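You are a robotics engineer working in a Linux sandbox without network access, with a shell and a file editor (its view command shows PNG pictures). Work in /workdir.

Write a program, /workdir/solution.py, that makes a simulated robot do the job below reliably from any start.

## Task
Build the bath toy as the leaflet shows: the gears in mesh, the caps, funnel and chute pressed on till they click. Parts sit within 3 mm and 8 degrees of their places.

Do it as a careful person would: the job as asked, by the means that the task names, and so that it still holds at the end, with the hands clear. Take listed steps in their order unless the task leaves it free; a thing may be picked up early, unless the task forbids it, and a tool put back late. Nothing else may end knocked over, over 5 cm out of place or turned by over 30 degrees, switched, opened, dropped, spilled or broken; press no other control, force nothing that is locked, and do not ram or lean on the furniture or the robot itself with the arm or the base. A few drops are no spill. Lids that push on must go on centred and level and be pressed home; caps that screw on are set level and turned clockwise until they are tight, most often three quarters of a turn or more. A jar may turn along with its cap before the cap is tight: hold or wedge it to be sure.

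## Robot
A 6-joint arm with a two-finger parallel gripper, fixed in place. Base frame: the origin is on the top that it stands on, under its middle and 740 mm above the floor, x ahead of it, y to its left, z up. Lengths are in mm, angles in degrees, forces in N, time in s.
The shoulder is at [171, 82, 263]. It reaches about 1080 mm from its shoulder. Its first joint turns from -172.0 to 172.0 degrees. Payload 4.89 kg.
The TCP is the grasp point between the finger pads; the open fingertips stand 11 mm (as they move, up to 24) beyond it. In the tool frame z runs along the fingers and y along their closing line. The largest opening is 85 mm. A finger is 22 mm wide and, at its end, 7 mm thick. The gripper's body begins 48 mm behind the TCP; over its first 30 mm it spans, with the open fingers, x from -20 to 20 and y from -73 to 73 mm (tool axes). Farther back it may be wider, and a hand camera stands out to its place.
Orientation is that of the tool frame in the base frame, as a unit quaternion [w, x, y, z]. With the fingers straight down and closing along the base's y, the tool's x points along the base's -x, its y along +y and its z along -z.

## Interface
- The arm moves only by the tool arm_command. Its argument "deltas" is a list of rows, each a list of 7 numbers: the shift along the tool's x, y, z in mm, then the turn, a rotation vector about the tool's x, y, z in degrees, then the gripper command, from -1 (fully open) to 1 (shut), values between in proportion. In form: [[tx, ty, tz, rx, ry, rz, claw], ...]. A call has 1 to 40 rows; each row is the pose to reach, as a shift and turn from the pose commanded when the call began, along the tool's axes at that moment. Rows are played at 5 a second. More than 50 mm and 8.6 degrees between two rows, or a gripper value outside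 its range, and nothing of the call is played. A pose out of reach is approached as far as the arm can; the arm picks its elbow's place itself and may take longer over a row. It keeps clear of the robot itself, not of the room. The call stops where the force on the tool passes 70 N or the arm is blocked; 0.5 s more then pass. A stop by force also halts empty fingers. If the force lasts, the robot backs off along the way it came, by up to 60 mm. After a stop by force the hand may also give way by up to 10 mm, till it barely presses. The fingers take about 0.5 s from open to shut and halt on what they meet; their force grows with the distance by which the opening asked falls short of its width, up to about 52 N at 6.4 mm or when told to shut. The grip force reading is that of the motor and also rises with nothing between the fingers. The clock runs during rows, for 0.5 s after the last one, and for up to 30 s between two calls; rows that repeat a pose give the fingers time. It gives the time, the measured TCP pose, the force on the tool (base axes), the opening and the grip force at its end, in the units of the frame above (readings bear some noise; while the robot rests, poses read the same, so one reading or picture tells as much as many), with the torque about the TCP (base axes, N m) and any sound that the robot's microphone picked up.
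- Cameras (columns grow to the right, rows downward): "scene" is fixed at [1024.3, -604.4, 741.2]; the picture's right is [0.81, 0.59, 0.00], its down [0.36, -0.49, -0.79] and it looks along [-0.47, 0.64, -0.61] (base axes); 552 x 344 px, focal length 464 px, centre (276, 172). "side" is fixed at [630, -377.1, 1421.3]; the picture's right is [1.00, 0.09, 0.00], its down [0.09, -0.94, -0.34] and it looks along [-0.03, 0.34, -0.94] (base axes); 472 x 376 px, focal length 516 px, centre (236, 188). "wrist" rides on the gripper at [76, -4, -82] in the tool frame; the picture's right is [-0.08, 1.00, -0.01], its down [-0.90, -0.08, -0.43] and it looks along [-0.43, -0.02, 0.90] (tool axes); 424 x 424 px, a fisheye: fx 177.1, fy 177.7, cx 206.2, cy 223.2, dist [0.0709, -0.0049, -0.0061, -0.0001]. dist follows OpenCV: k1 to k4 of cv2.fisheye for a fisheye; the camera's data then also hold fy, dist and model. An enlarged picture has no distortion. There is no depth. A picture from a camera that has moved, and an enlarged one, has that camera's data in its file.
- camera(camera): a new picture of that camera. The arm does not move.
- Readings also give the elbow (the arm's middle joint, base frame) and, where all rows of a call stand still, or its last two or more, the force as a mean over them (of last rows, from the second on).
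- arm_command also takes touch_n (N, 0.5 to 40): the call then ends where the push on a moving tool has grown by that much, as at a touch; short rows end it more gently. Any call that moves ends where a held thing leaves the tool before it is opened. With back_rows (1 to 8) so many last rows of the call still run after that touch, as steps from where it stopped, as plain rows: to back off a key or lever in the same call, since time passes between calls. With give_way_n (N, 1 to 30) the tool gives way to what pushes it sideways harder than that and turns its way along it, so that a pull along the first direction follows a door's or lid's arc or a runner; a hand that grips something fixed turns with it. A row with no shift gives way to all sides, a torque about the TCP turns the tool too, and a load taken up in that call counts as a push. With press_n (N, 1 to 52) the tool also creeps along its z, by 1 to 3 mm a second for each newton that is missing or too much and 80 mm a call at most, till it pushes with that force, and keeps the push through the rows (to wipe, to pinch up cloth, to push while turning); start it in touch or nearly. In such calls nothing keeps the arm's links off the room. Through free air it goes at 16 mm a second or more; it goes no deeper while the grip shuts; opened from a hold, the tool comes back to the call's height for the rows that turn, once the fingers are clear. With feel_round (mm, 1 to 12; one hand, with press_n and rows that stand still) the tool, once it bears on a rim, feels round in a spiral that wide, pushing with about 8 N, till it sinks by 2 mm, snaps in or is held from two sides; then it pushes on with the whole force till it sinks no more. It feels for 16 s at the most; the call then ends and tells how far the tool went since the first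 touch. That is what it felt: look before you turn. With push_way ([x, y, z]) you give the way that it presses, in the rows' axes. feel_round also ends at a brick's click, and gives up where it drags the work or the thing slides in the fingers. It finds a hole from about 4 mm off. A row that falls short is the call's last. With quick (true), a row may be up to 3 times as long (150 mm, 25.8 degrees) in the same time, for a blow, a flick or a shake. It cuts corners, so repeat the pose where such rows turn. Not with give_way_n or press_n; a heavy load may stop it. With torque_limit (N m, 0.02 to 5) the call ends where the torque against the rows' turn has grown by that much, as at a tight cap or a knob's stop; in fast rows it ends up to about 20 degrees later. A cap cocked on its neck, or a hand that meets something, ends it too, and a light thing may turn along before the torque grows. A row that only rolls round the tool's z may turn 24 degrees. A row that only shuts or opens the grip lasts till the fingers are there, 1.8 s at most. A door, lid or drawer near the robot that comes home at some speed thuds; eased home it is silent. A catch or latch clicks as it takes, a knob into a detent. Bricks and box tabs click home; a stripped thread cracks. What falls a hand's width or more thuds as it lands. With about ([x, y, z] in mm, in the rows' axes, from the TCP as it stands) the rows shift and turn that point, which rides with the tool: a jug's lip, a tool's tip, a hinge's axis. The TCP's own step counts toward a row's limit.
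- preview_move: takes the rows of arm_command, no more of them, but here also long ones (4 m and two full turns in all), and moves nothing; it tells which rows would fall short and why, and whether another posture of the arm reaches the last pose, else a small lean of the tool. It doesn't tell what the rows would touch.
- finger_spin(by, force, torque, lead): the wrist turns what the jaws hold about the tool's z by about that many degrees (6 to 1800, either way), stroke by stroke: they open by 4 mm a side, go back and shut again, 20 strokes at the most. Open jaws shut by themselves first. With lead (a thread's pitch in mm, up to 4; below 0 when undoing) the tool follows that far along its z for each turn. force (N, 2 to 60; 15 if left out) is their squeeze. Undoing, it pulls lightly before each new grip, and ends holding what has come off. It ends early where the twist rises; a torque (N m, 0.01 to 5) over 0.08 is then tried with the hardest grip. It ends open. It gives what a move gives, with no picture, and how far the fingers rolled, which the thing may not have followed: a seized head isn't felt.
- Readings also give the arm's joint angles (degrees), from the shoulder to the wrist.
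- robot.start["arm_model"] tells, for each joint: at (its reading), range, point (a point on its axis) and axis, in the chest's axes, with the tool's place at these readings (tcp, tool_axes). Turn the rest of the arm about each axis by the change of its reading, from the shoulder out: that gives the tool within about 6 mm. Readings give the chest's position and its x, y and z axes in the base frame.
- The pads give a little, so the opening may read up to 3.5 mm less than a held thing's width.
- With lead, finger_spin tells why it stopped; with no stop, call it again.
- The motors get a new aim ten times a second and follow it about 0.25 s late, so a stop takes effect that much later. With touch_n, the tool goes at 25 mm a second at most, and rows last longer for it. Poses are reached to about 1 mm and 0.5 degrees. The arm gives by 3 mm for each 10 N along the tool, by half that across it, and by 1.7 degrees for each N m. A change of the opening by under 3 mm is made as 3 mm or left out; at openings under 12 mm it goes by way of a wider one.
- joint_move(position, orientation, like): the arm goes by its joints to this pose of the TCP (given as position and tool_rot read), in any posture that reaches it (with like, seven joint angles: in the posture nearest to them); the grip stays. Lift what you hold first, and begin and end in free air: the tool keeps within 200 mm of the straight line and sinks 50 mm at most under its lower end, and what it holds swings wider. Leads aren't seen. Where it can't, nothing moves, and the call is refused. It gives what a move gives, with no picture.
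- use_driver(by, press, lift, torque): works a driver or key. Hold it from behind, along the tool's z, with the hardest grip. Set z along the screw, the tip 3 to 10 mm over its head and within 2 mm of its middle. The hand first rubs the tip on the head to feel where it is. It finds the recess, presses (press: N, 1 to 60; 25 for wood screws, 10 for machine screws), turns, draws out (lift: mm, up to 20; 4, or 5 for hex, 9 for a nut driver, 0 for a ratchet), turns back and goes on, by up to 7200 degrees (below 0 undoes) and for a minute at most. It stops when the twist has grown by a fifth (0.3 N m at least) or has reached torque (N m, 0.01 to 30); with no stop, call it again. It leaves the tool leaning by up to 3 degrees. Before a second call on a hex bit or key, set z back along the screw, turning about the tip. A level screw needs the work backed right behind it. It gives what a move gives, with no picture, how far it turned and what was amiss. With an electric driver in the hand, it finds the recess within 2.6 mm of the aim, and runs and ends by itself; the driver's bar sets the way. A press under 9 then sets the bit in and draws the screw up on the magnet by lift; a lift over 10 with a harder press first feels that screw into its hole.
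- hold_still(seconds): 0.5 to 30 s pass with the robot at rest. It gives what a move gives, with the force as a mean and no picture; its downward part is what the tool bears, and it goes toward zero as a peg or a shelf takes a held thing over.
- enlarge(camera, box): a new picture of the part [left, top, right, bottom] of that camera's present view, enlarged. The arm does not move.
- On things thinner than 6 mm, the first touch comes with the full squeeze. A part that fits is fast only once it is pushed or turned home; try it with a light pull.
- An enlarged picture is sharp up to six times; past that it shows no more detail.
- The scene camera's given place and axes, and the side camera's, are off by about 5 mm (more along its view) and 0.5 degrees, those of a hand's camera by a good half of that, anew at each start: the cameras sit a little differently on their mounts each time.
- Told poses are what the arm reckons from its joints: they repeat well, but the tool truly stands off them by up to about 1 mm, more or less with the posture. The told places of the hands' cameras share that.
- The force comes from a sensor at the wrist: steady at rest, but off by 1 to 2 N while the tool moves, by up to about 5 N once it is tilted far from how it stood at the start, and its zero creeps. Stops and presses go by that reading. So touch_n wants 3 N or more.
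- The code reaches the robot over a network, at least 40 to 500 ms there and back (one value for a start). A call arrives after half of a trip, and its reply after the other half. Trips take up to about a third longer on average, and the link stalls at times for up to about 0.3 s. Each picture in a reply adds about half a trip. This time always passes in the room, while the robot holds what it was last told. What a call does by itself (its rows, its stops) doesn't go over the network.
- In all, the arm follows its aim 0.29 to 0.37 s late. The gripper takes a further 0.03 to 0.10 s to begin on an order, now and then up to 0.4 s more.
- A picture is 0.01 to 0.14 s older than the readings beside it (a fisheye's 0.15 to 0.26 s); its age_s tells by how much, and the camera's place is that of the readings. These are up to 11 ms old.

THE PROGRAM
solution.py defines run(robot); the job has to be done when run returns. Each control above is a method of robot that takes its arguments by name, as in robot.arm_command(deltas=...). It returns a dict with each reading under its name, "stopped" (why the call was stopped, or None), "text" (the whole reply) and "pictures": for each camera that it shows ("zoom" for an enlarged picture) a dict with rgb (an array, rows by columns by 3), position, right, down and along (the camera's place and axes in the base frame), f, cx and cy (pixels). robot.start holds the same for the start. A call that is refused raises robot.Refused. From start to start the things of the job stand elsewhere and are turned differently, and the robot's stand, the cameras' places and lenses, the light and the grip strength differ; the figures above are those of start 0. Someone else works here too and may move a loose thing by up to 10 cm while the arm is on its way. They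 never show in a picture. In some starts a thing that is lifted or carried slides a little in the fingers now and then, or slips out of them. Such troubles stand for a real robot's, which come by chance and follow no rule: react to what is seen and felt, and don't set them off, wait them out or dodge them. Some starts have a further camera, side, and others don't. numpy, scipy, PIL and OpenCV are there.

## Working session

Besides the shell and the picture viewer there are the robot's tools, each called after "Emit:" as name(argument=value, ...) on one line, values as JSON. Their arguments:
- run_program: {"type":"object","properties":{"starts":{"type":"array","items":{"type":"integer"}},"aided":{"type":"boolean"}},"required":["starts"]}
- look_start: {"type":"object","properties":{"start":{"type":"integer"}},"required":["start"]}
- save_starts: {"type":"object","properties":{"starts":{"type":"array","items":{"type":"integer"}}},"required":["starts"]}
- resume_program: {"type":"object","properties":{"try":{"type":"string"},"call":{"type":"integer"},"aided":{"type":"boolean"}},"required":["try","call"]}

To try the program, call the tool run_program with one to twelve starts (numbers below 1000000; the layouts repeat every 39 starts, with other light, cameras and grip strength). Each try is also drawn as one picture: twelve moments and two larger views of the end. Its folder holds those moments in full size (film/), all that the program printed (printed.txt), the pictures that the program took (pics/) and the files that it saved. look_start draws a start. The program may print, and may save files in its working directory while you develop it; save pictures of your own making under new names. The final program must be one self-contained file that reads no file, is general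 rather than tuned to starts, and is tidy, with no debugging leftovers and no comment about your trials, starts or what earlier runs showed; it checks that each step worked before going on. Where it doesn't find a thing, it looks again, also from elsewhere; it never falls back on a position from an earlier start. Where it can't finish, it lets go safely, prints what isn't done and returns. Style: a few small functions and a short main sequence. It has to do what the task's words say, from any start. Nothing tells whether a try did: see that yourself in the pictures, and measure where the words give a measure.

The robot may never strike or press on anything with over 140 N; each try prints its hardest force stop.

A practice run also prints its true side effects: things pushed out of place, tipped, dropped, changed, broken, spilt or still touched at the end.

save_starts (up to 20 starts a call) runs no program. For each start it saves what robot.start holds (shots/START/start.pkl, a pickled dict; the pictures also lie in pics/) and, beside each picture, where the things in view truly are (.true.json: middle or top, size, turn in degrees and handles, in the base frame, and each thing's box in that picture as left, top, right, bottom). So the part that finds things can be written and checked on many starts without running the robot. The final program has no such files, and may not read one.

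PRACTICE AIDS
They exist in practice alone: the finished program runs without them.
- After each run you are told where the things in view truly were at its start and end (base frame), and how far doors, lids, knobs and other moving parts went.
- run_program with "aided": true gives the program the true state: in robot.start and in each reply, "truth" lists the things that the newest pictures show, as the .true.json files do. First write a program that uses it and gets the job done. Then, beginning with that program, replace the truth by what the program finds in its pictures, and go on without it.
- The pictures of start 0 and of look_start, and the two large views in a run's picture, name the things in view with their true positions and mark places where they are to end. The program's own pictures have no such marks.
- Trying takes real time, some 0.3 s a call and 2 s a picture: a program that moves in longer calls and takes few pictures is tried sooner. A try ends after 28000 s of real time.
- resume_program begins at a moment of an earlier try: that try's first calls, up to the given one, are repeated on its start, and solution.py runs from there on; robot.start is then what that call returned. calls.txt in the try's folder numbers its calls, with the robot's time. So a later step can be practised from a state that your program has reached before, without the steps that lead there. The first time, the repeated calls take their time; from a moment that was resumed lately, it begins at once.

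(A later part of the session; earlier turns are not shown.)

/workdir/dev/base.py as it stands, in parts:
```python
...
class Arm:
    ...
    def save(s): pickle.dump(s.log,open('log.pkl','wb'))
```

Emit:
run_program(starts=[223,224,225,226,227,228,229,230,231,232,233,234])

```text
start 223: the program ran to its end; ended at 737 s after 516 calls; force stops 0; side effects: none; picture: runs/044_start223/film.png
truly, at the start (base frame, mm): paddle wheel middle [156.0, -391.0, 17.0], turned 115.0 degrees; large gear middle [662.0, -76.0, 17.0], turned 26.0 degrees; small gear middle [335.0, -260.0, 17.0], turned -57.0 degrees; hub cap middle [651.0, -329.0, 7.0], turned -12.0 degrees; hub cap middle [177.0, -285.0, 7.0], turned 151.0 degrees; hub cap middle [189.0, -50.0, 7.0], turned 150.0 degrees; toy funnel middle [768.0, -460.0, 15.0], turned -110.0 degrees; water chute middle [668.0, -265.0, 14.0], turned 176.0 degrees
truly, at the end (base frame, mm): paddle wheel middle [531.0, -259.0, 36.0], turned 141.0 degrees; large gear middle [478.0, -241.0, 36.0], turned 2.0 degrees; small gear middle [437.0, -287.0, 36.0], turned -61.0 degrees; hub cap middle [531.0, -259.0, 64.0], turned -14.0 degrees; hub cap middle [437.0, -286.0, 64.0], turned 178.0 degrees; hub cap middle [477.0, -241.0, 64.0], turned 130.0 degrees; toy funnel middle [555.0, -331.0, 34.0], turned -180.0 degrees; water chute middle [533.0, -186.0, 33.0], turned 180.0 degrees; leaflet middle [430.0, -572.0, 134.0], turned -180.0 degrees
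Trying again: stopped in row 11: the held thing left the tool; the commanded pose is now the measured one
The bath toy is built.

start 224: the program ran to its end; ended at 1778 s after 1014 calls; force stops 0; side effects: none; picture: runs/044_start224/film.png
truly, at the start (base frame, mm): paddle wheel middle [482.0, -546.0, 10.0], turned 73.0 degrees; large gear middle [24.0, -425.0, 10.0], turned 12.0 degrees; small gear middle [232.0, -231.0, 10.0], turned -13.0 degrees; hub cap middle [121.0, -475.0, 1.0], turned -39.0 degrees; hub cap middle [473.0, -362.0, 1.0], turned 112.0 degrees; hub cap middle [239.0, -306.0, 1.0], turned -11.0 degrees; toy funnel middle [647.0, -483.0, 8.0], turned 49.0 degrees; water chute middle [583.0, -281.0, 7.0], turned -87.0 degrees; leaflet middle [228.0, -702.0, 117.0], turned 152.0 degrees
truly, at the end (base frame, mm): paddle wheel middle [388.0, -483.0, 27.0], turned 47.0 degrees; large gear middle [355.0, -444.0, 27.0], turned 37.0 degrees; small gear middle [302.0, -459.0, 27.0], turned -31.0 degrees; hub cap middle [355.0, -443.0, 52.0], turned -26.0 degrees; hub cap middle [388.0, -482.0, 52.0], turned 97.0 degrees; hub cap middle [302.0, -459.0, 52.0], turned -19.0 degrees; toy funnel middle [371.0, -549.0, 25.0], turned 148.0 degrees; water chute middle [424.0, -428.0, 24.0], turned 148.0 degrees; leaflet middle [228.0, -702.0, 117.0], turned 152.0 degrees
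Trying again: the cap has moved
Trying again: the chute has slipped out
Trying again: the chute could not be lifted
Trying again: stopped in row 10: the held thing left the tool; the commanded pose is now the measured one
Trying again: the chute could not be lifted
Trying again: stopped in row 8: the held thing left the tool; the commanded pose is now the measured one
Trying again: the fingers missed the funnel
Trying again: stopped in row 7: the held thing left the tool; the commanded pose is now the measured one
The bath toy is built.

start 225: the program ran to its end; ended at 856 s after 476 calls; force stops 0; side effects: none; picture: runs/044_start225/film.png
truly, at the start (base frame, mm): paddle wheel middle [360.0, -390.0, 11.0], turned -153.0 degrees; large gear middle [956.0, -129.0, 11.0], turned 5.0 degrees; small gear middle [762.0, -281.0, 11.0], turned -73.0 degrees; hub cap middle [502.0, 17.0, 2.0], turned -75.0 degrees; hub cap middle [743.0, -187.0, 2.0], turned -75.0 degrees; hub cap middle [698.0, -48.0, 2.0], turned -65.0 degrees; toy funnel middle [533.0, -322.0, 9.0], turned -166.0 degrees; water chute middle [375.0, -180.0, 8.0], turned -104.0 degrees
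truly, at the end (base frame, mm): paddle wheel middle [525.0, -186.0, 29.0], turned -132.0 degrees; large gear middle [575.0, -199.0, 29.0], turned 3.0 degrees; small gear middle [612.0, -155.0, 29.0], turned -58.0 degrees; hub cap middle [575.0, -199.0, 55.0], turned -96.0 degrees; hub cap middle [524.0, -185.0, 55.0], turned -80.0 degrees; hub cap middle [612.0, -155.0, 55.0], turned -75.0 degrees; toy funnel middle [499.0, -118.0, 27.0], turned 3.0 degrees; water chute middle [525.0, -254.0, 26.0], turned 3.0 degrees; leaflet middle [619.0, 157.0, 118.0], turned -6.0 degrees
Trying again: the paddle wheel could not be lifted
The bath toy is built.

start 226: the program ran to its end; ended at 667 s after 460 calls; force stops 0; side effects: none; picture: runs/044_start226/film.png
truly, at the start (base frame, mm): paddle wheel middle [617.0, -349.0, 10.0], turned -39.0 degrees; large gear middle [720.0, -131.0, 10.0], turned -71.0 degrees; small gear middle [427.0, -410.0, 10.0], turned 168.0 degrees; hub cap middle [628.0, -176.0, 2.0], turned -107.0 degrees; hub cap middle [405.0, -8.0, 2.0], turned 81.0 degrees; hub cap middle [289.0, -23.0, 2.0], turned 74.0 degrees; toy funnel middle [767.0, -392.0, 8.0], turned -136.0 degrees; water chute middle [296.0, -330.0, 7.0], turned -52.0 degrees; leaflet middle [520.0, -566.0, 136.0], turned 175.0 degrees
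truly, at the end (base frame, mm): paddle wheel middle [525.0, -237.0, 28.0], turned -62.0 degrees; large gear middle [477.0, -215.0, 28.0], turned -99.0 degrees; small gear middle [437.0, -253.0, 28.0], turned 161.0 degrees; hub cap middle [478.0, -215.0, 54.0], turned -115.0 degrees; hub cap middle [525.0, -237.0, 54.0], turned 56.0 degrees; hub cap middle [436.0, -253.0, 54.0], turned 54.0 degrees; toy funnel middle [539.0, -305.0, 26.0], turned 174.0 degrees; water chute middle [534.0, -171.0, 25.0], turned 174.0 degrees; leaflet middle [520.0, -566.0, 136.0], turned 175.0 degrees
The bath toy is built.

start 227: the program ran to its end; ended at 840 s after 601 calls; force stops 0; side effects: none; picture: runs/044_start227/film.png
truly, at the start (base frame, mm): paddle wheel middle [414.0, -869.0, 14.0], turned -42.0 degrees; large gear middle [143.0, -402.0, 14.0], turned 9.0 degrees; small gear middle [250.0, -771.0, 14.0], turned -99.0 degrees; hub cap middle [542.0, -489.0, 5.0], turned 32.0 degrees; hub cap middle [368.0, -68.0, 5.0], turned 135.0 degrees; hub cap middle [262.0, -311.0, 5.0], turned -106.0 degrees; toy funnel middle [503.0, -317.0, 12.0], turned -6.0 degrees; water chute middle [178.0, -498.0, 11.0], turned -10.0 degrees
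truly, at the end (base frame, mm): paddle wheel middle [332.0, -501.0, 33.0], turned -39.0 degrees; large gear middle [343.0, -448.0, 33.0], turned 30.0 degrees; small gear middle [295.0, -413.0, 33.0], turned -79.0 degrees; hub cap middle [295.0, -413.0, 60.0], turned 17.0 degrees; hub cap middle [333.0, -501.0, 60.0], turned -121.0 degrees; hub cap middle [343.0, -447.0, 60.0], turned -110.0 degrees; toy funnel middle [265.0, -533.0, 31.0], turned 97.0 degrees; water chute middle [403.0, -495.0, 30.0], turned 97.0 degrees; leaflet middle [-3.0, -527.0, 121.0], turned 105.0 degrees
Trying again: the paddle wheel has moved
Trying again: stopped in row 15: the held thing left the tool; the commanded pose is now the measured one
The bath toy is built.

start 228: the program ran to its end; ended at 790 s after 527 calls; force stops 0; side effects: none; picture: runs/044_start228/film.png
truly, at the start (base frame, mm): paddle wheel middle [330.0, -331.0, 15.0], turned -85.0 degrees; large gear middle [302.0, -130.0, 15.0], turned 136.0 degrees; small gear middle [390.0, -804.0, 15.0], turned -103.0 degrees; hub cap middle [193.0, -368.0, 6.0], turned 17.0 degrees; hub cap middle [457.0, -850.0, 6.0], turned -71.0 degrees; hub cap middle [381.0, -670.0, 6.0], turned -97.0 degrees; toy funnel middle [430.0, -214.0, 13.0], turned 3.0 degrees; water chute middle [514.0, -419.0, 12.0], turned 60.0 degrees; leaflet middle [703.0, -518.0, 134.0], turned -80.0 degrees
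truly, at the end (base frame, mm): paddle wheel middle [350.0, -476.0, 31.0], turned -145.0 degrees; large gear middle [342.0, -525.0, 31.0], turned 99.0 degrees; small gear middle [386.0, -554.0, 31.0], turned -82.0 degrees; hub cap middle [351.0, -476.0, 55.0], turned 26.0 degrees; hub cap middle [342.0, -524.0, 55.0], turned -62.0 degrees; hub cap middle [385.0, -554.0, 55.0], turned -93.0 degrees; toy funnel middle [411.0, -448.0, 30.0], turned -82.0 degrees; water chute middle [288.0, -482.0, 29.0], turned -83.0 degrees; leaflet middle [703.0, -518.0, 134.0], turned -80.0 degrees
Trying again: the paddle wheel has moved
The bath toy is built.

start 229: the program ran to its end; ended at 722 s after 480 calls; force stops 0; side effects: none; picture: runs/044_start229/film.png
truly, at the start (base frame, mm): paddle wheel middle [306.0, -458.0, 17.0], turned 65.0 degrees; large gear middle [460.0, -465.0, 17.0], turned -92.0 degrees; small gear middle [699.0, -482.0, 17.0], turned 150.0 degrees; hub cap middle [257.0, -64.0, 7.0], turned 176.0 degrees; hub cap middle [929.0, -184.0, 7.0], turned -139.0 degrees; hub cap middle [836.0, -305.0, 7.0], turned 134.0 degrees; toy funnel middle [304.0, -285.0, 15.0], turned -12.0 degrees; water chute middle [173.0, -267.0, 14.0], turned 15.0 degrees; leaflet middle [525.0, -30.0, 126.0], turned -22.0 degrees
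truly, at the end (base frame, mm): paddle wheel middle [473.0, -300.0, 36.0], turned 70.0 degrees; large gear middle [522.0, -327.0, 36.0], turned -81.0 degrees; small gear middle [571.0, -292.0, 36.0], turned 171.0 degrees; hub cap middle [570.0, -292.0, 63.0], turned 175.0 degrees; hub cap middle [473.0, -299.0, 63.0], turned -159.0 degrees; hub cap middle [522.0, -327.0, 63.0], turned 124.0 degrees; toy funnel middle [466.0, -224.0, 34.0], turned -12.0 degrees; water chute middle [456.0, -369.0, 33.0], turned -11.0 degrees; leaflet middle [525.0, -30.0, 126.0], turned -22.0 degrees
The bath toy is built.

start 230: the program ran to its end; ended at 628 s after 477 calls; force stops 0; side effects: none; picture: runs/044_start230/film.png
truly, at the start (base frame, mm): paddle wheel middle [18.0, 423.0, 11.0], turned 144.0 degrees; large gear middle [260.0, 625.0, 11.0], turned -64.0 degrees; small gear middle [115.0, 880.0, 11.0], turned -83.0 degrees; hub cap middle [293.0, 298.0, 1.0], turned 135.0 degrees; hub cap middle [72.0, 797.0, 1.0], turned 142.0 degrees; hub cap middle [12.0, 838.0, 1.0], turned -79.0 degrees; toy funnel middle [320.0, 458.0, 9.0], turned -82.0 degrees; water chute middle [122.0, 463.0, 8.0], turned 6.0 degrees
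truly, at the end (base frame, mm): paddle wheel middle [117.0, 559.0, 29.0], turned 149.0 degrees; large gear middle [122.0, 612.0, 29.0], turned -54.0 degrees; small gear middle [71.0, 641.0, 29.0], turned -77.0 degrees; hub cap middle [70.0, 640.0, 56.0], turned 172.0 degrees; hub cap middle [121.0, 612.0, 56.0], turned 137.0 degrees; hub cap middle [117.0, 558.0, 56.0], turned -90.0 degrees; toy funnel middle [54.0, 521.0, 27.0], turned 103.0 degrees; water chute middle [185.0, 571.0, 26.0], turned 103.0 degrees; leaflet middle [-192.0, 503.0, 131.0], turned 106.0 degrees
Trying again: the funnel has moved
The bath toy is built.

start 231: the program ran to its end; ended at 694 s after 535 calls; force stops 0; side effects: none; picture: runs/044_start231/film.png
truly, at the start (base frame, mm): paddle wheel middle [813.0, -383.0, 18.0], turned -116.0 degrees; large gear middle [53.0, -363.0, 18.0], turned 63.0 degrees; small gear middle [161.0, -412.0, 18.0], turned 13.0 degrees; hub cap middle [651.0, -339.0, 8.0], turned 90.0 degrees; hub cap middle [235.0, -234.0, 8.0], turned -22.0 degrees; hub cap middle [184.0, -284.0, 8.0], turned -63.0 degrees; toy funnel middle [622.0, -221.0, 16.0], turned 32.0 degrees; water chute middle [647.0, -411.0, 15.0], turned -12.0 degrees; leaflet middle [404.0, -552.0, 131.0], turned 167.0 degrees
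truly, at the end (base frame, mm): paddle wheel middle [467.0, -340.0, 37.0], turned -144.0 degrees; large gear middle [417.0, -314.0, 37.0], turned 105.0 degrees; small gear middle [369.0, -353.0, 37.0], turned 51.0 degrees; hub cap middle [467.0, -339.0, 65.0], turned 79.0 degrees; hub cap middle [369.0, -353.0, 65.0], turned -22.0 degrees; hub cap middle [416.0, -314.0, 65.0], turned -43.0 degrees; toy funnel middle [480.0, -415.0, 35.0], turned 172.0 degrees; water chute middle [480.0, -267.0, 34.0], turned 172.0 degrees; leaflet middle [404.0, -552.0, 131.0], turned 167.0 degrees
Trying again: the large gear could not be lifted
Trying again: the large gear could not be lifted
The bath toy is built.

start 232: the program ran to its end; ended at 586 s after 432 calls; force stops 0; side effects: none; picture: runs/044_start232/film.png
truly, at the start (base frame, mm): paddle wheel middle [530.0, -349.0, 9.0], turned 134.0 degrees; large gear middle [89.0, -457.0, 9.0], turned -116.0 degrees; small gear middle [404.0, -699.0, 9.0], turned -47.0 degrees; hub cap middle [495.0, -648.0, 0.0], turned -86.0 degrees; hub cap middle [226.0, -586.0, 0.0], turned 151.0 degrees; hub cap middle [401.0, -374.0, 0.0], turned -48.0 degrees; toy funnel middle [703.0, -530.0, 7.0], turned -120.0 degrees; water chute middle [179.0, -351.0, 6.0], turned -90.0 degrees
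truly, at the end (base frame, mm): paddle wheel middle [367.0, -520.0, 26.0], turned 93.0 degrees; large gear middle [334.0, -482.0, 26.0], turned -102.0 degrees; small gear middle [283.0, -498.0, 26.0], turned -76.0 degrees; hub cap middle [367.0, -520.0, 50.0], turned -85.0 degrees; hub cap middle [334.0, -483.0, 50.0], turned 160.0 degrees; hub cap middle [283.0, -498.0, 50.0], turned -67.0 degrees; toy funnel middle [351.0, -586.0, 24.0], turned 150.0 degrees; water chute middle [401.0, -466.0, 23.0], turned 149.0 degrees; leaflet middle [94.0, -755.0, 130.0], turned 151.0 degrees
The bath toy is built.

start 233: the program ran to its end; ended at 650 s after 489 calls; force stops 0; side effects: none; picture: runs/044_start233/film.png
truly, at the start (base frame, mm): paddle wheel middle [286.0, -400.0, 9.0], turned 18.0 degrees; large gear middle [444.0, -415.0, 9.0], turned -53.0 degrees; small gear middle [705.0, -292.0, 9.0], turned 60.0 degrees; hub cap middle [640.0, -454.0, 0.0], turned -153.0 degrees; hub cap middle [321.0, -327.0, 0.0], turned -4.0 degrees; hub cap middle [221.0, -283.0, 0.0], turned 32.0 degrees; toy funnel middle [754.0, -484.0, 7.0], turned -26.0 degrees; water chute middle [918.0, -155.0, 6.0], turned 22.0 degrees; leaflet middle [422.0, -607.0, 126.0], turned 171.0 degrees
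truly, at the end (base frame, mm): paddle wheel middle [572.0, -310.0, 28.0], turned 34.0 degrees; large gear middle [522.0, -284.0, 28.0], turned -30.0 degrees; small gear middle [473.0, -320.0, 28.0], turned 48.0 degrees; hub cap middle [571.0, -310.0, 56.0], turned -139.0 degrees; hub cap middle [473.0, -320.0, 56.0], turned 6.0 degrees; hub cap middle [522.0, -283.0, 56.0], turned 52.0 degrees; toy funnel middle [582.0, -386.0, 26.0], turned 170.0 degrees; water chute middle [587.0, -239.0, 25.0], turned 170.0 degrees; leaflet middle [422.0, -607.0, 126.0], turned 171.0 degrees
Trying again: the cap has moved
The bath toy is built.

start 234: the program ran to its end; ended at 780 s after 496 calls; force stops 0; side effects: none; picture: runs/044_start234/film.png
truly, at the start (base frame, mm): paddle wheel middle [960.0, 80.0, 17.0], turned 166.0 degrees; large gear middle [724.0, 70.0, 17.0], turned 147.0 degrees; small gear middle [434.0, -98.0, 17.0], turned 122.0 degrees; hub cap middle [235.0, 299.0, 8.0], turned -19.0 degrees; hub cap middle [880.0, 45.0, 8.0], turned 155.0 degrees; hub cap middle [867.0, 170.0, 8.0], turned 54.0 degrees; toy funnel middle [339.0, 229.0, 15.0], turned -44.0 degrees; water chute middle [186.0, 48.0, 14.0], turned -107.0 degrees; leaflet middle [720.0, 440.0, 134.0], turned -9.0 degrees
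truly, at the end (base frame, mm): paddle wheel middle [545.0, 134.0, 35.0], turned 168.0 degrees; large gear middle [590.0, 107.0, 35.0], turned 145.0 degrees; small gear middle [637.0, 141.0, 35.0], turned 121.0 degrees; hub cap middle [637.0, 141.0, 61.0], turned -59.0 degrees; hub cap middle [590.0, 108.0, 61.0], turned 161.0 degrees; hub cap middle [545.0, 135.0, 61.0], turned 54.0 degrees; toy funnel middle [538.0, 206.0, 33.0], turned -13.0 degrees; water chute middle [528.0, 69.0, 32.0], turned -12.0 degrees; leaflet middle [720.0, 440.0, 134.0], turned -9.0 degrees
Trying again: the chute has moved
The bath toy is built.
```

View /workdir/runs/044_start224/film.png

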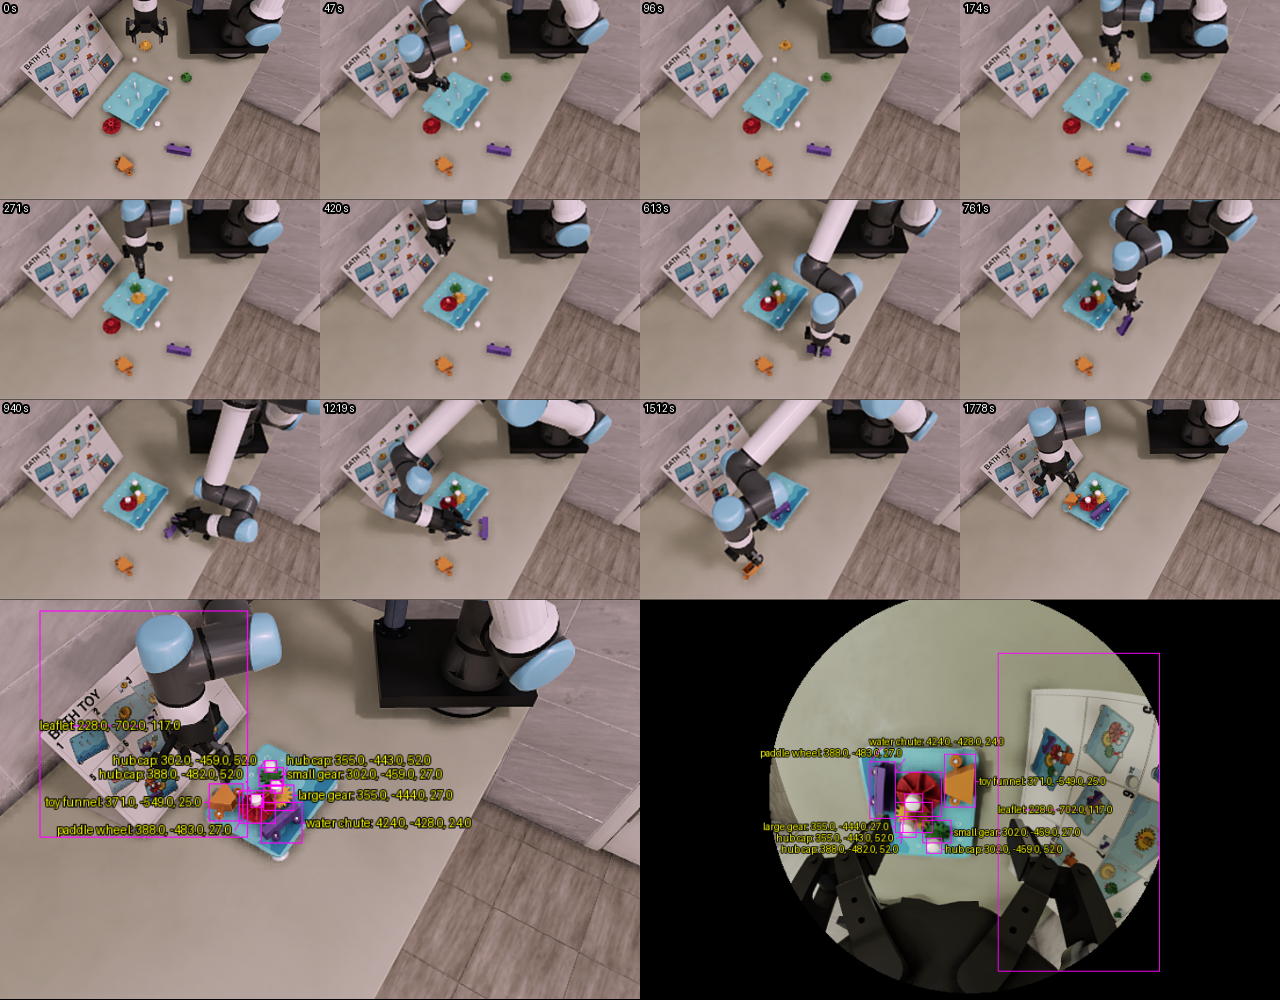

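```bash
cd /workdir && python3 - <<'E'
import glob
from PIL import Image,ImageDraw
S=400
W=Image.new('RGB',(S*4,S*3))
for i,s in enumerate(range(223,235)):
    f=sorted(glob.glob(f'runs/044_start{s}/pics/*_zoom.png'))[1]
    im=Image.open(f).convert('RGB').resize((S,S));ImageDraw.Draw(im).text((3,3),str(s),fill='red');W.paste(im,(i%4*S,i//4*S))
W.save('/tmp/m.png')
E
```

```text
(no output)
```

View /tmp/m.png

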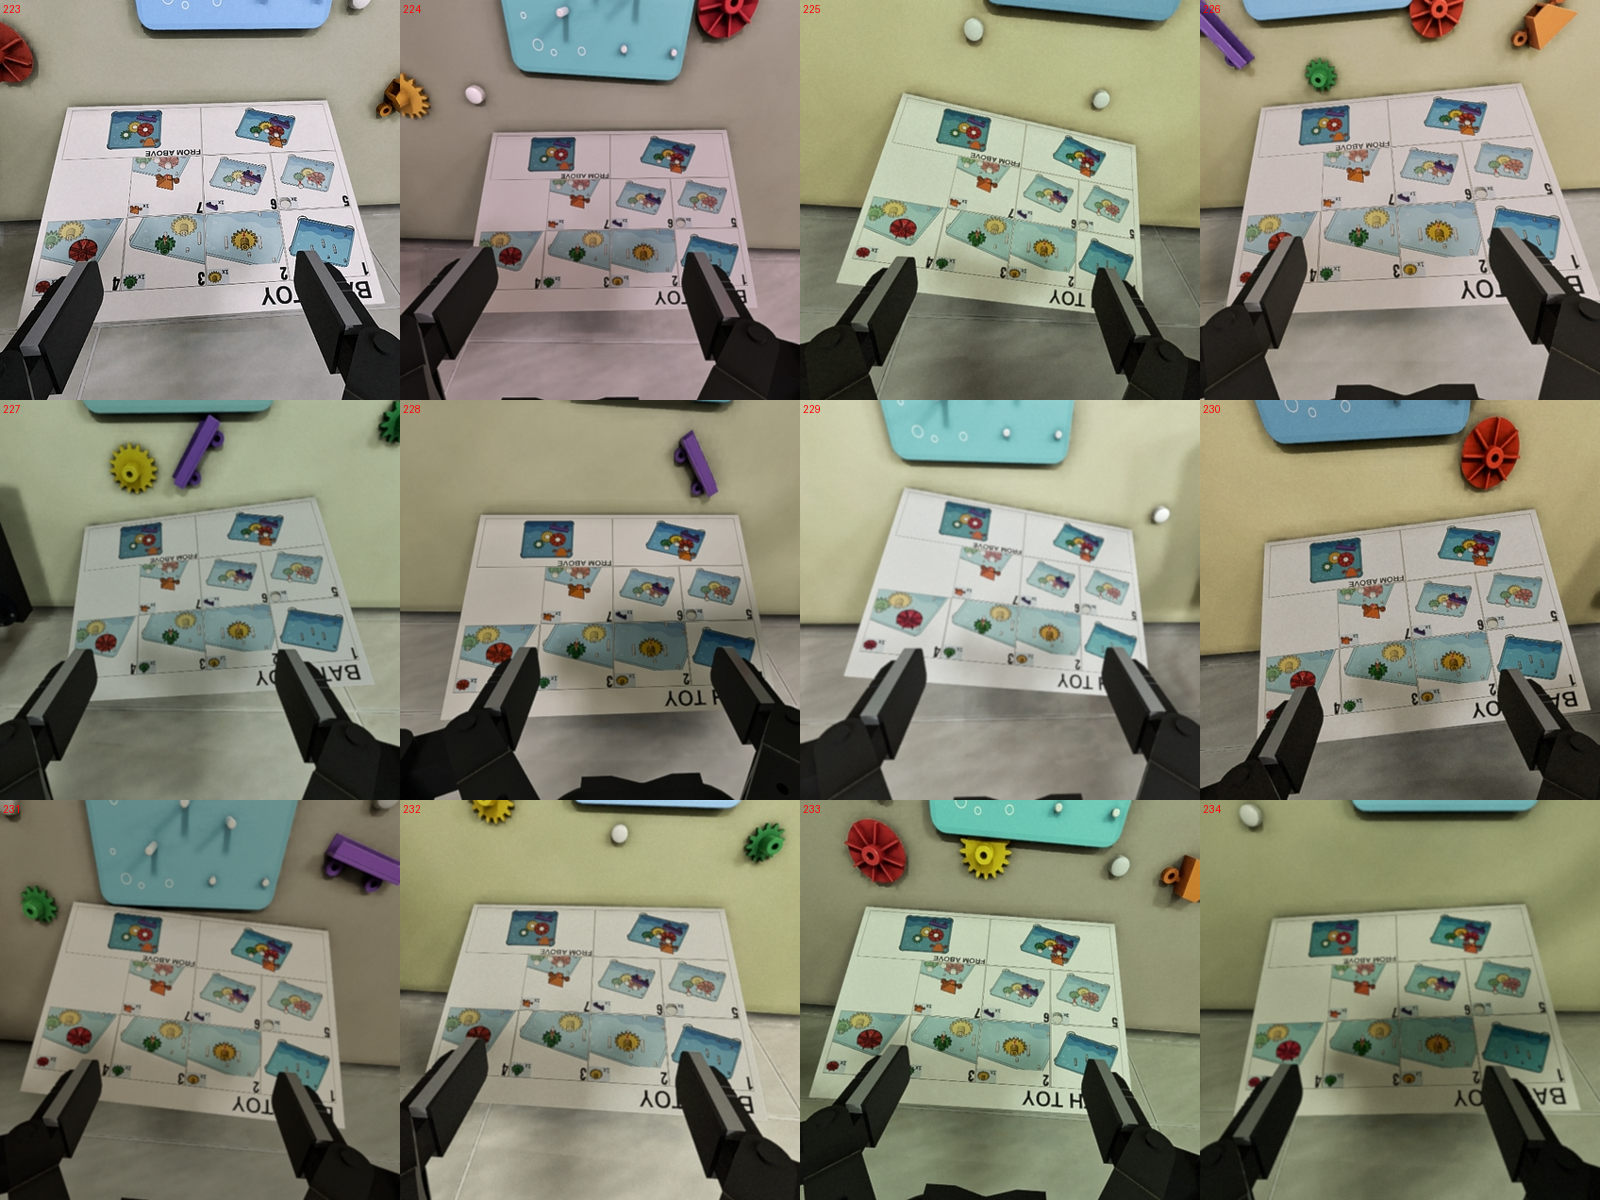

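```bash
cd /workdir && cp solution.py dev/solution_044.py && md5sum solution.py
```

```text
309e7418381978d573a6ce8a522df6b6  solution.py
```

Emit:
run_program(starts=[235,236,237,238,239,240,241,242,243,244,245,246])

```text
start 235: the program ran to its end; ended at 643 s after 456 calls; force stops 0; side effects: none; picture: runs/045_start235/film.png
truly, at the start (base frame, mm): paddle wheel middle [594.0, 38.0, 8.0], turned 106.0 degrees; large gear middle [978.0, -79.0, 8.0], turned -102.0 degrees; small gear middle [249.0, -382.0, 8.0], turned 114.0 degrees; hub cap middle [930.0, -150.0, -1.0], turned -179.0 degrees; hub cap middle [390.0, -119.0, -1.0], turned 163.0 degrees; hub cap middle [316.0, -260.0, -1.0], turned -77.0 degrees; toy funnel middle [873.0, -69.0, 6.0], turned -7.0 degrees; water chute middle [317.0, -150.0, 5.0], turned -53.0 degrees; leaflet middle [590.0, -351.0, 114.0], turned -170.0 degrees
truly, at the end (base frame, mm): paddle wheel middle [614.0, -135.0, 25.0], turned 98.0 degrees; large gear middle [564.0, -128.0, 25.0], turned -105.0 degrees; small gear middle [535.0, -174.0, 25.0], turned 164.0 degrees; hub cap middle [564.0, -127.0, 50.0], turned 176.0 degrees; hub cap middle [615.0, -134.0, 50.0], turned 165.0 degrees; hub cap middle [535.0, -173.0, 50.0], turned -54.0 degrees; toy funnel middle [647.0, -195.0, 23.0], turned -170.0 degrees; water chute middle [605.0, -70.0, 22.0], turned -170.0 degrees; leaflet middle [590.0, -351.0, 114.0], turned -170.0 degrees
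The bath toy is built.

start 236: the program ran to its end; ended at 697 s after 480 calls; force stops 0; side effects: none; picture: runs/045_start236/film.png
truly, at the start (base frame, mm): paddle wheel middle [782.0, -450.0, 7.0], turned -93.0 degrees; large gear middle [720.0, -355.0, 7.0], turned -126.0 degrees; small gear middle [312.0, -345.0, 7.0], turned 170.0 degrees; hub cap middle [362.0, -561.0, -1.0], turned -55.0 degrees; hub cap middle [299.0, -451.0, -1.0], turned 131.0 degrees; hub cap middle [329.0, -170.0, -1.0], turned 78.0 degrees; toy funnel middle [571.0, -220.0, 5.0], turned 173.0 degrees; water chute middle [77.0, -341.0, 4.0], turned 173.0 degrees; leaflet middle [347.0, -709.0, 128.0], turned 170.0 degrees
truly, at the end (base frame, mm): paddle wheel middle [498.0, -418.0, 24.0], turned -105.0 degrees; large gear middle [456.0, -392.0, 24.0], turned -152.0 degrees; small gear middle [412.0, -420.0, 24.0], turned -161.0 degrees; hub cap middle [457.0, -391.0, 48.0], turned -40.0 degrees; hub cap middle [413.0, -420.0, 48.0], turned 138.0 degrees; hub cap middle [498.0, -418.0, 48.0], turned 65.0 degrees; toy funnel middle [502.0, -484.0, 22.0], turned 166.0 degrees; water chute middle [516.0, -357.0, 21.0], turned 165.0 degrees; leaflet middle [347.0, -709.0, 128.0], turned 170.0 degrees
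Trying again: the small gear has moved
The bath toy is built.

start 237: the program ran to its end; ended at 605 s after 462 calls; force stops 0; side effects: none; picture: runs/045_start237/film.png
truly, at the start (base frame, mm): paddle wheel middle [333.0, -205.0, 10.0], turned 42.0 degrees; large gear middle [726.0, -225.0, 10.0], turned -3.0 degrees; small gear middle [785.0, -344.0, 10.0], turned 68.0 degrees; hub cap middle [571.0, -24.0, 1.0], turned -135.0 degrees; hub cap middle [799.0, -177.0, 1.0], turned -115.0 degrees; hub cap middle [796.0, -285.0, 1.0], turned 13.0 degrees; toy funnel middle [585.0, -302.0, 8.0], turned -166.0 degrees; water chute middle [339.0, -105.0, 7.0], turned 176.0 degrees
truly, at the end (base frame, mm): paddle wheel middle [497.0, -140.0, 27.0], turned 40.0 degrees; large gear middle [543.0, -157.0, 27.0], turned -2.0 degrees; small gear middle [580.0, -120.0, 27.0], turned 87.0 degrees; hub cap middle [496.0, -140.0, 51.0], turned -146.0 degrees; hub cap middle [580.0, -120.0, 51.0], turned -116.0 degrees; hub cap middle [543.0, -157.0, 51.0], turned 15.0 degrees; toy funnel middle [479.0, -75.0, 25.0], turned -3.0 degrees; water chute middle [491.0, -203.0, 24.0], turned -3.0 degrees; leaflet middle [487.0, 177.0, 135.0], turned -1.0 degrees
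Trying again: the fingers missed the chute
The bath toy is built.

start 238: the program ran to its end; ended at 628 s after 433 calls; force stops 0; side effects: none; picture: runs/045_start238/film.png
truly, at the start (base frame, mm): paddle wheel middle [698.0, -196.0, 9.0], turned 140.0 degrees; large gear middle [743.0, -320.0, 9.0], turned -36.0 degrees; small gear middle [299.0, -390.0, 9.0], turned 177.0 degrees; hub cap middle [881.0, -224.0, 0.0], turned -109.0 degrees; hub cap middle [203.0, -352.0, 0.0], turned 25.0 degrees; hub cap middle [440.0, -149.0, 0.0], turned -155.0 degrees; toy funnel middle [499.0, -139.0, 7.0], turned -117.0 degrees; water chute middle [750.0, -432.0, 6.0], turned 73.0 degrees
truly, at the end (base frame, mm): paddle wheel middle [555.0, -324.0, 26.0], turned 127.0 degrees; large gear middle [513.0, -299.0, 26.0], turned -31.0 degrees; small gear middle [469.0, -331.0, 26.0], turned -163.0 degrees; hub cap middle [556.0, -324.0, 50.0], turned -128.0 degrees; hub cap middle [512.0, -299.0, 50.0], turned 56.0 degrees; hub cap middle [469.0, -331.0, 50.0], turned -174.0 degrees; toy funnel middle [563.0, -391.0, 24.0], turned 169.0 degrees; water chute middle [570.0, -262.0, 23.0], turned 168.0 degrees; leaflet middle [331.0, -560.0, 119.0], turned 172.0 degrees
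The bath toy is built.

start 239: the program ran to its end; ended at 727 s after 434 calls; force stops 0; side effects: none; picture: runs/045_start239/film.png
truly, at the start (base frame, mm): paddle wheel middle [821.0, 88.0, 9.0], turned 171.0 degrees; large gear middle [792.0, -245.0, 9.0], turned -58.0 degrees; small gear middle [433.0, -181.0, 9.0], turned -70.0 degrees; hub cap middle [588.0, -11.0, 0.0], turned -16.0 degrees; hub cap middle [501.0, -13.0, 0.0], turned 100.0 degrees; hub cap middle [328.0, -276.0, 0.0], turned 5.0 degrees; toy funnel middle [751.0, -10.0, 7.0], turned 84.0 degrees; water chute middle [538.0, -312.0, 6.0], turned 70.0 degrees
truly, at the end (base frame, mm): paddle wheel middle [630.0, -154.0, 27.0], turned 130.0 degrees; large gear middle [579.0, -147.0, 27.0], turned -58.0 degrees; small gear middle [548.0, -194.0, 27.0], turned -80.0 degrees; hub cap middle [630.0, -155.0, 53.0], turned -26.0 degrees; hub cap middle [578.0, -146.0, 53.0], turned 88.0 degrees; hub cap middle [548.0, -194.0, 53.0], turned 25.0 degrees; toy funnel middle [662.0, -218.0, 25.0], turned -172.0 degrees; water chute middle [622.0, -88.0, 24.0], turned -170.0 degrees; leaflet middle [705.0, -463.0, 120.0], turned -168.0 degrees
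The bath toy is built.

start 240: the program ran to its end; ended at 868 s after 503 calls; force stops 0; side effects: none; picture: runs/045_start240/film.png
truly, at the start (base frame, mm): paddle wheel middle [840.0, -163.0, 13.0], turned -104.0 degrees; large gear middle [868.0, -505.0, 13.0], turned 124.0 degrees; small gear middle [551.0, -83.0, 13.0], turned -124.0 degrees; hub cap middle [660.0, -335.0, 4.0], turned -62.0 degrees; hub cap middle [580.0, -153.0, 4.0], turned 73.0 degrees; hub cap middle [132.0, -340.0, 4.0], turned -177.0 degrees; toy funnel middle [401.0, -76.0, 11.0], turned 48.0 degrees; water chute middle [291.0, -248.0, 10.0], turned 168.0 degrees
truly, at the end (base frame, mm): paddle wheel middle [521.0, -323.0, 30.0], turned -147.0 degrees; large gear middle [476.0, -297.0, 30.0], turned 98.0 degrees; small gear middle [432.0, -330.0, 30.0], turned 178.0 degrees; hub cap middle [520.0, -323.0, 55.0], turned -64.0 degrees; hub cap middle [433.0, -329.0, 55.0], turned 41.0 degrees; hub cap middle [477.0, -298.0, 55.0], turned -142.0 degrees; toy funnel middle [527.0, -391.0, 28.0], turned 168.0 degrees; water chute middle [536.0, -260.0, 27.0], turned 167.0 degrees; leaflet middle [422.0, -564.0, 129.0], turned 156.0 degrees
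Trying again: the small gear has moved
The bath toy is built.

start 241: the program ran to its end; ended at 615 s after 416 calls; force stops 0; side effects: none; picture: runs/045_start241/film.png
truly, at the start (base frame, mm): paddle wheel middle [284.0, -472.0, 14.0], turned -174.0 degrees; large gear middle [674.0, -333.0, 14.0], turned 45.0 degrees; small gear middle [422.0, -164.0, 14.0], turned 37.0 degrees; hub cap middle [519.0, -235.0, 5.0], turned -161.0 degrees; hub cap middle [243.0, -282.0, 5.0], turned -75.0 degrees; hub cap middle [234.0, -401.0, 5.0], turned -168.0 degrees; toy funnel middle [589.0, -462.0, 12.0], turned -44.0 degrees; water chute middle [755.0, -404.0, 11.0], turned 44.0 degrees
truly, at the end (base frame, mm): paddle wheel middle [485.0, -373.0, 31.0], turned -145.0 degrees; large gear middle [441.0, -345.0, 31.0], turned 30.0 degrees; small gear middle [395.0, -376.0, 31.0], turned 19.0 degrees; hub cap middle [484.0, -372.0, 57.0], turned -175.0 degrees; hub cap middle [395.0, -376.0, 57.0], turned -73.0 degrees; hub cap middle [441.0, -345.0, 57.0], turned -146.0 degrees; toy funnel middle [489.0, -442.0, 29.0], turned 166.0 degrees; water chute middle [503.0, -309.0, 28.0], turned 166.0 degrees; leaflet middle [366.0, -682.0, 123.0], turned 169.0 degrees
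The bath toy is built.

start 242: the program ran to its end; ended at 673 s after 473 calls; force stops 0; side effects: none; picture: runs/045_start242/film.png
truly, at the start (base frame, mm): paddle wheel middle [307.0, -152.0, 15.0], turned 38.0 degrees; large gear middle [641.0, -154.0, 15.0], turned 146.0 degrees; small gear middle [775.0, -404.0, 15.0], turned 174.0 degrees; hub cap middle [500.0, -162.0, 5.0], turned -108.0 degrees; hub cap middle [278.0, -291.0, 5.0], turned -125.0 degrees; hub cap middle [208.0, -95.0, 5.0], turned -153.0 degrees; toy funnel middle [200.0, -423.0, 13.0], turned -145.0 degrees; water chute middle [775.0, -561.0, 11.0], turned -13.0 degrees
truly, at the end (base frame, mm): paddle wheel middle [488.0, -322.0, 34.0], turned 33.0 degrees; large gear middle [438.0, -294.0, 34.0], turned 125.0 degrees; small gear middle [389.0, -330.0, 34.0], turned 168.0 degrees; hub cap middle [487.0, -322.0, 62.0], turned -109.0 degrees; hub cap middle [389.0, -330.0, 62.0], turned -118.0 degrees; hub cap middle [438.0, -294.0, 62.0], turned -159.0 degrees; toy funnel middle [495.0, -399.0, 32.0], turned 168.0 degrees; water chute middle [505.0, -251.0, 31.0], turned 168.0 degrees; leaflet middle [425.0, -663.0, 134.0], turned 165.0 degrees
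Trying again: the funnel has moved
The bath toy is built.

start 243: the program ran to its end; ended at 660 s after 453 calls; force stops 0; side effects: none; picture: runs/045_start243/film.png
truly, at the start (base frame, mm): paddle wheel middle [746.0, -517.0, 14.0], turned -43.0 degrees; large gear middle [583.0, -533.0, 14.0], turned 143.0 degrees; small gear middle [711.0, -366.0, 14.0], turned 107.0 degrees; hub cap middle [577.0, -385.0, 5.0], turned -20.0 degrees; hub cap middle [183.0, -318.0, 5.0], turned 177.0 degrees; hub cap middle [236.0, -198.0, 5.0], turned -81.0 degrees; toy funnel middle [364.0, -511.0, 12.0], turned 4.0 degrees; water chute middle [399.0, -159.0, 11.0], turned 62.0 degrees
truly, at the end (base frame, mm): paddle wheel middle [467.0, -371.0, 33.0], turned -75.0 degrees; large gear middle [419.0, -346.0, 33.0], turned 149.0 degrees; small gear middle [372.0, -382.0, 33.0], turned 80.0 degrees; hub cap middle [419.0, -345.0, 60.0], turned -25.0 degrees; hub cap middle [372.0, -382.0, 60.0], turned -168.0 degrees; hub cap middle [468.0, -371.0, 60.0], turned -80.0 degrees; toy funnel middle [478.0, -446.0, 31.0], turned 170.0 degrees; water chute middle [482.0, -302.0, 30.0], turned 169.0 degrees; leaflet middle [467.0, -710.0, 131.0], turned 169.0 degrees
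The bath toy is built.

start 244: the program ran to its end; ended at 1029 s after 743 calls; force stops 0; side effects: none; picture: runs/045_start244/film.png
truly, at the start (base frame, mm): paddle wheel middle [756.0, -128.0, 7.0], turned -16.0 degrees; large gear middle [737.0, -257.0, 7.0], turned -52.0 degrees; small gear middle [324.0, -243.0, 7.0], turned -6.0 degrees; hub cap middle [547.0, -155.0, -1.0], turned 139.0 degrees; hub cap middle [303.0, -368.0, -1.0], turned -114.0 degrees; hub cap middle [106.0, -283.0, -1.0], turned 93.0 degrees; toy funnel middle [654.0, -429.0, 5.0], turned 104.0 degrees; water chute middle [485.0, -449.0, 4.0], turned -114.0 degrees
truly, at the end (base frame, mm): paddle wheel middle [544.0, -288.0, 25.0], turned -51.0 degrees; large gear middle [496.0, -268.0, 25.0], turned -59.0 degrees; small gear middle [455.0, -305.0, 25.0], turned -14.0 degrees; hub cap middle [544.0, -289.0, 50.0], turned 122.0 degrees; hub cap middle [497.0, -268.0, 50.0], turned -90.0 degrees; hub cap middle [455.0, -305.0, 50.0], turned 105.0 degrees; toy funnel middle [558.0, -357.0, 23.0], turned 174.0 degrees; water chute middle [553.0, -223.0, 22.0], turned 174.0 degrees; leaflet middle [377.0, -603.0, 128.0], turned 170.0 degrees
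Trying again: the paddle wheel could not be lifted
Trying again: the cap could not be lifted
Trying again: stopped in row 15: the held thing left the tool; the commanded pose is now the measured one
Trying again: stopped in row 12: the held thing left the tool; the commanded pose is now the measured one
The bath toy is built.

start 245: the program ran to its end; ended at 825 s after 518 calls; force stops 0; side effects: none; picture: runs/045_start245/film.png
truly, at the start (base frame, mm): paddle wheel middle [749.0, -491.0, 13.0], turned 146.0 degrees; large gear middle [364.0, -423.0, 13.0], turned 136.0 degrees; small gear middle [687.0, -344.0, 13.0], turned 152.0 degrees; hub cap middle [335.0, -186.0, 4.0], turned -153.0 degrees; hub cap middle [571.0, -700.0, 4.0], turned 61.0 degrees; hub cap middle [547.0, -548.0, 4.0], turned -21.0 degrees; toy funnel middle [416.0, -54.0, 11.0], turned -130.0 degrees; water chute middle [213.0, -101.0, 10.0], turned 153.0 degrees
truly, at the end (base frame, mm): paddle wheel middle [478.0, -271.0, 32.0], turned 166.0 degrees; large gear middle [491.0, -326.0, 32.0], turned 145.0 degrees; small gear middle [551.0, -337.0, 32.0], turned 151.0 degrees; hub cap middle [478.0, -271.0, 60.0], turned -147.0 degrees; hub cap middle [491.0, -326.0, 60.0], turned 79.0 degrees; hub cap middle [550.0, -337.0, 60.0], turned -8.0 degrees; toy funnel middle [529.0, -213.0, 30.0], turned -59.0 degrees; water chute middle [415.0, -306.0, 29.0], turned -59.0 degrees; leaflet middle [827.0, -232.0, 131.0], turned -63.0 degrees
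Trying again: there is no room to press the chute
Trying again: the funnel could not be lifted
The bath toy is built.

start 246: the program ran to its end; ended at 682 s after 464 calls; force stops 0; side effects: none; picture: runs/045_start246/film.png
truly, at the start (base frame, mm): paddle wheel middle [283.0, -294.0, 11.0], turned 43.0 degrees; large gear middle [552.0, -433.0, 11.0], turned -24.0 degrees; small gear middle [684.0, -577.0, 11.0], turned 14.0 degrees; hub cap middle [402.0, -80.0, 2.0], turned -159.0 degrees; hub cap middle [703.0, -267.0, 2.0], turned -121.0 degrees; hub cap middle [715.0, -400.0, 2.0], turned 145.0 degrees; toy funnel middle [525.0, 25.0, 9.0], turned -93.0 degrees; water chute middle [383.0, 78.0, 8.0], turned 101.0 degrees
truly, at the end (base frame, mm): paddle wheel middle [483.0, -267.0, 27.0], turned 63.0 degrees; large gear middle [495.0, -315.0, 27.0], turned -14.0 degrees; small gear middle [547.0, -326.0, 27.0], turned 61.0 degrees; hub cap middle [483.0, -267.0, 52.0], turned -179.0 degrees; hub cap middle [547.0, -325.0, 52.0], turned -133.0 degrees; hub cap middle [495.0, -315.0, 52.0], turned 144.0 degrees; toy funnel middle [527.0, -217.0, 26.0], turned -58.0 degrees; water chute middle [428.0, -298.0, 25.0], turned -59.0 degrees; leaflet middle [831.0, -207.0, 118.0], turned -54.0 degrees
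Trying again: stopped in row 14: the held thing left the tool; the commanded pose is now the measured one
The bath toy is built.
```

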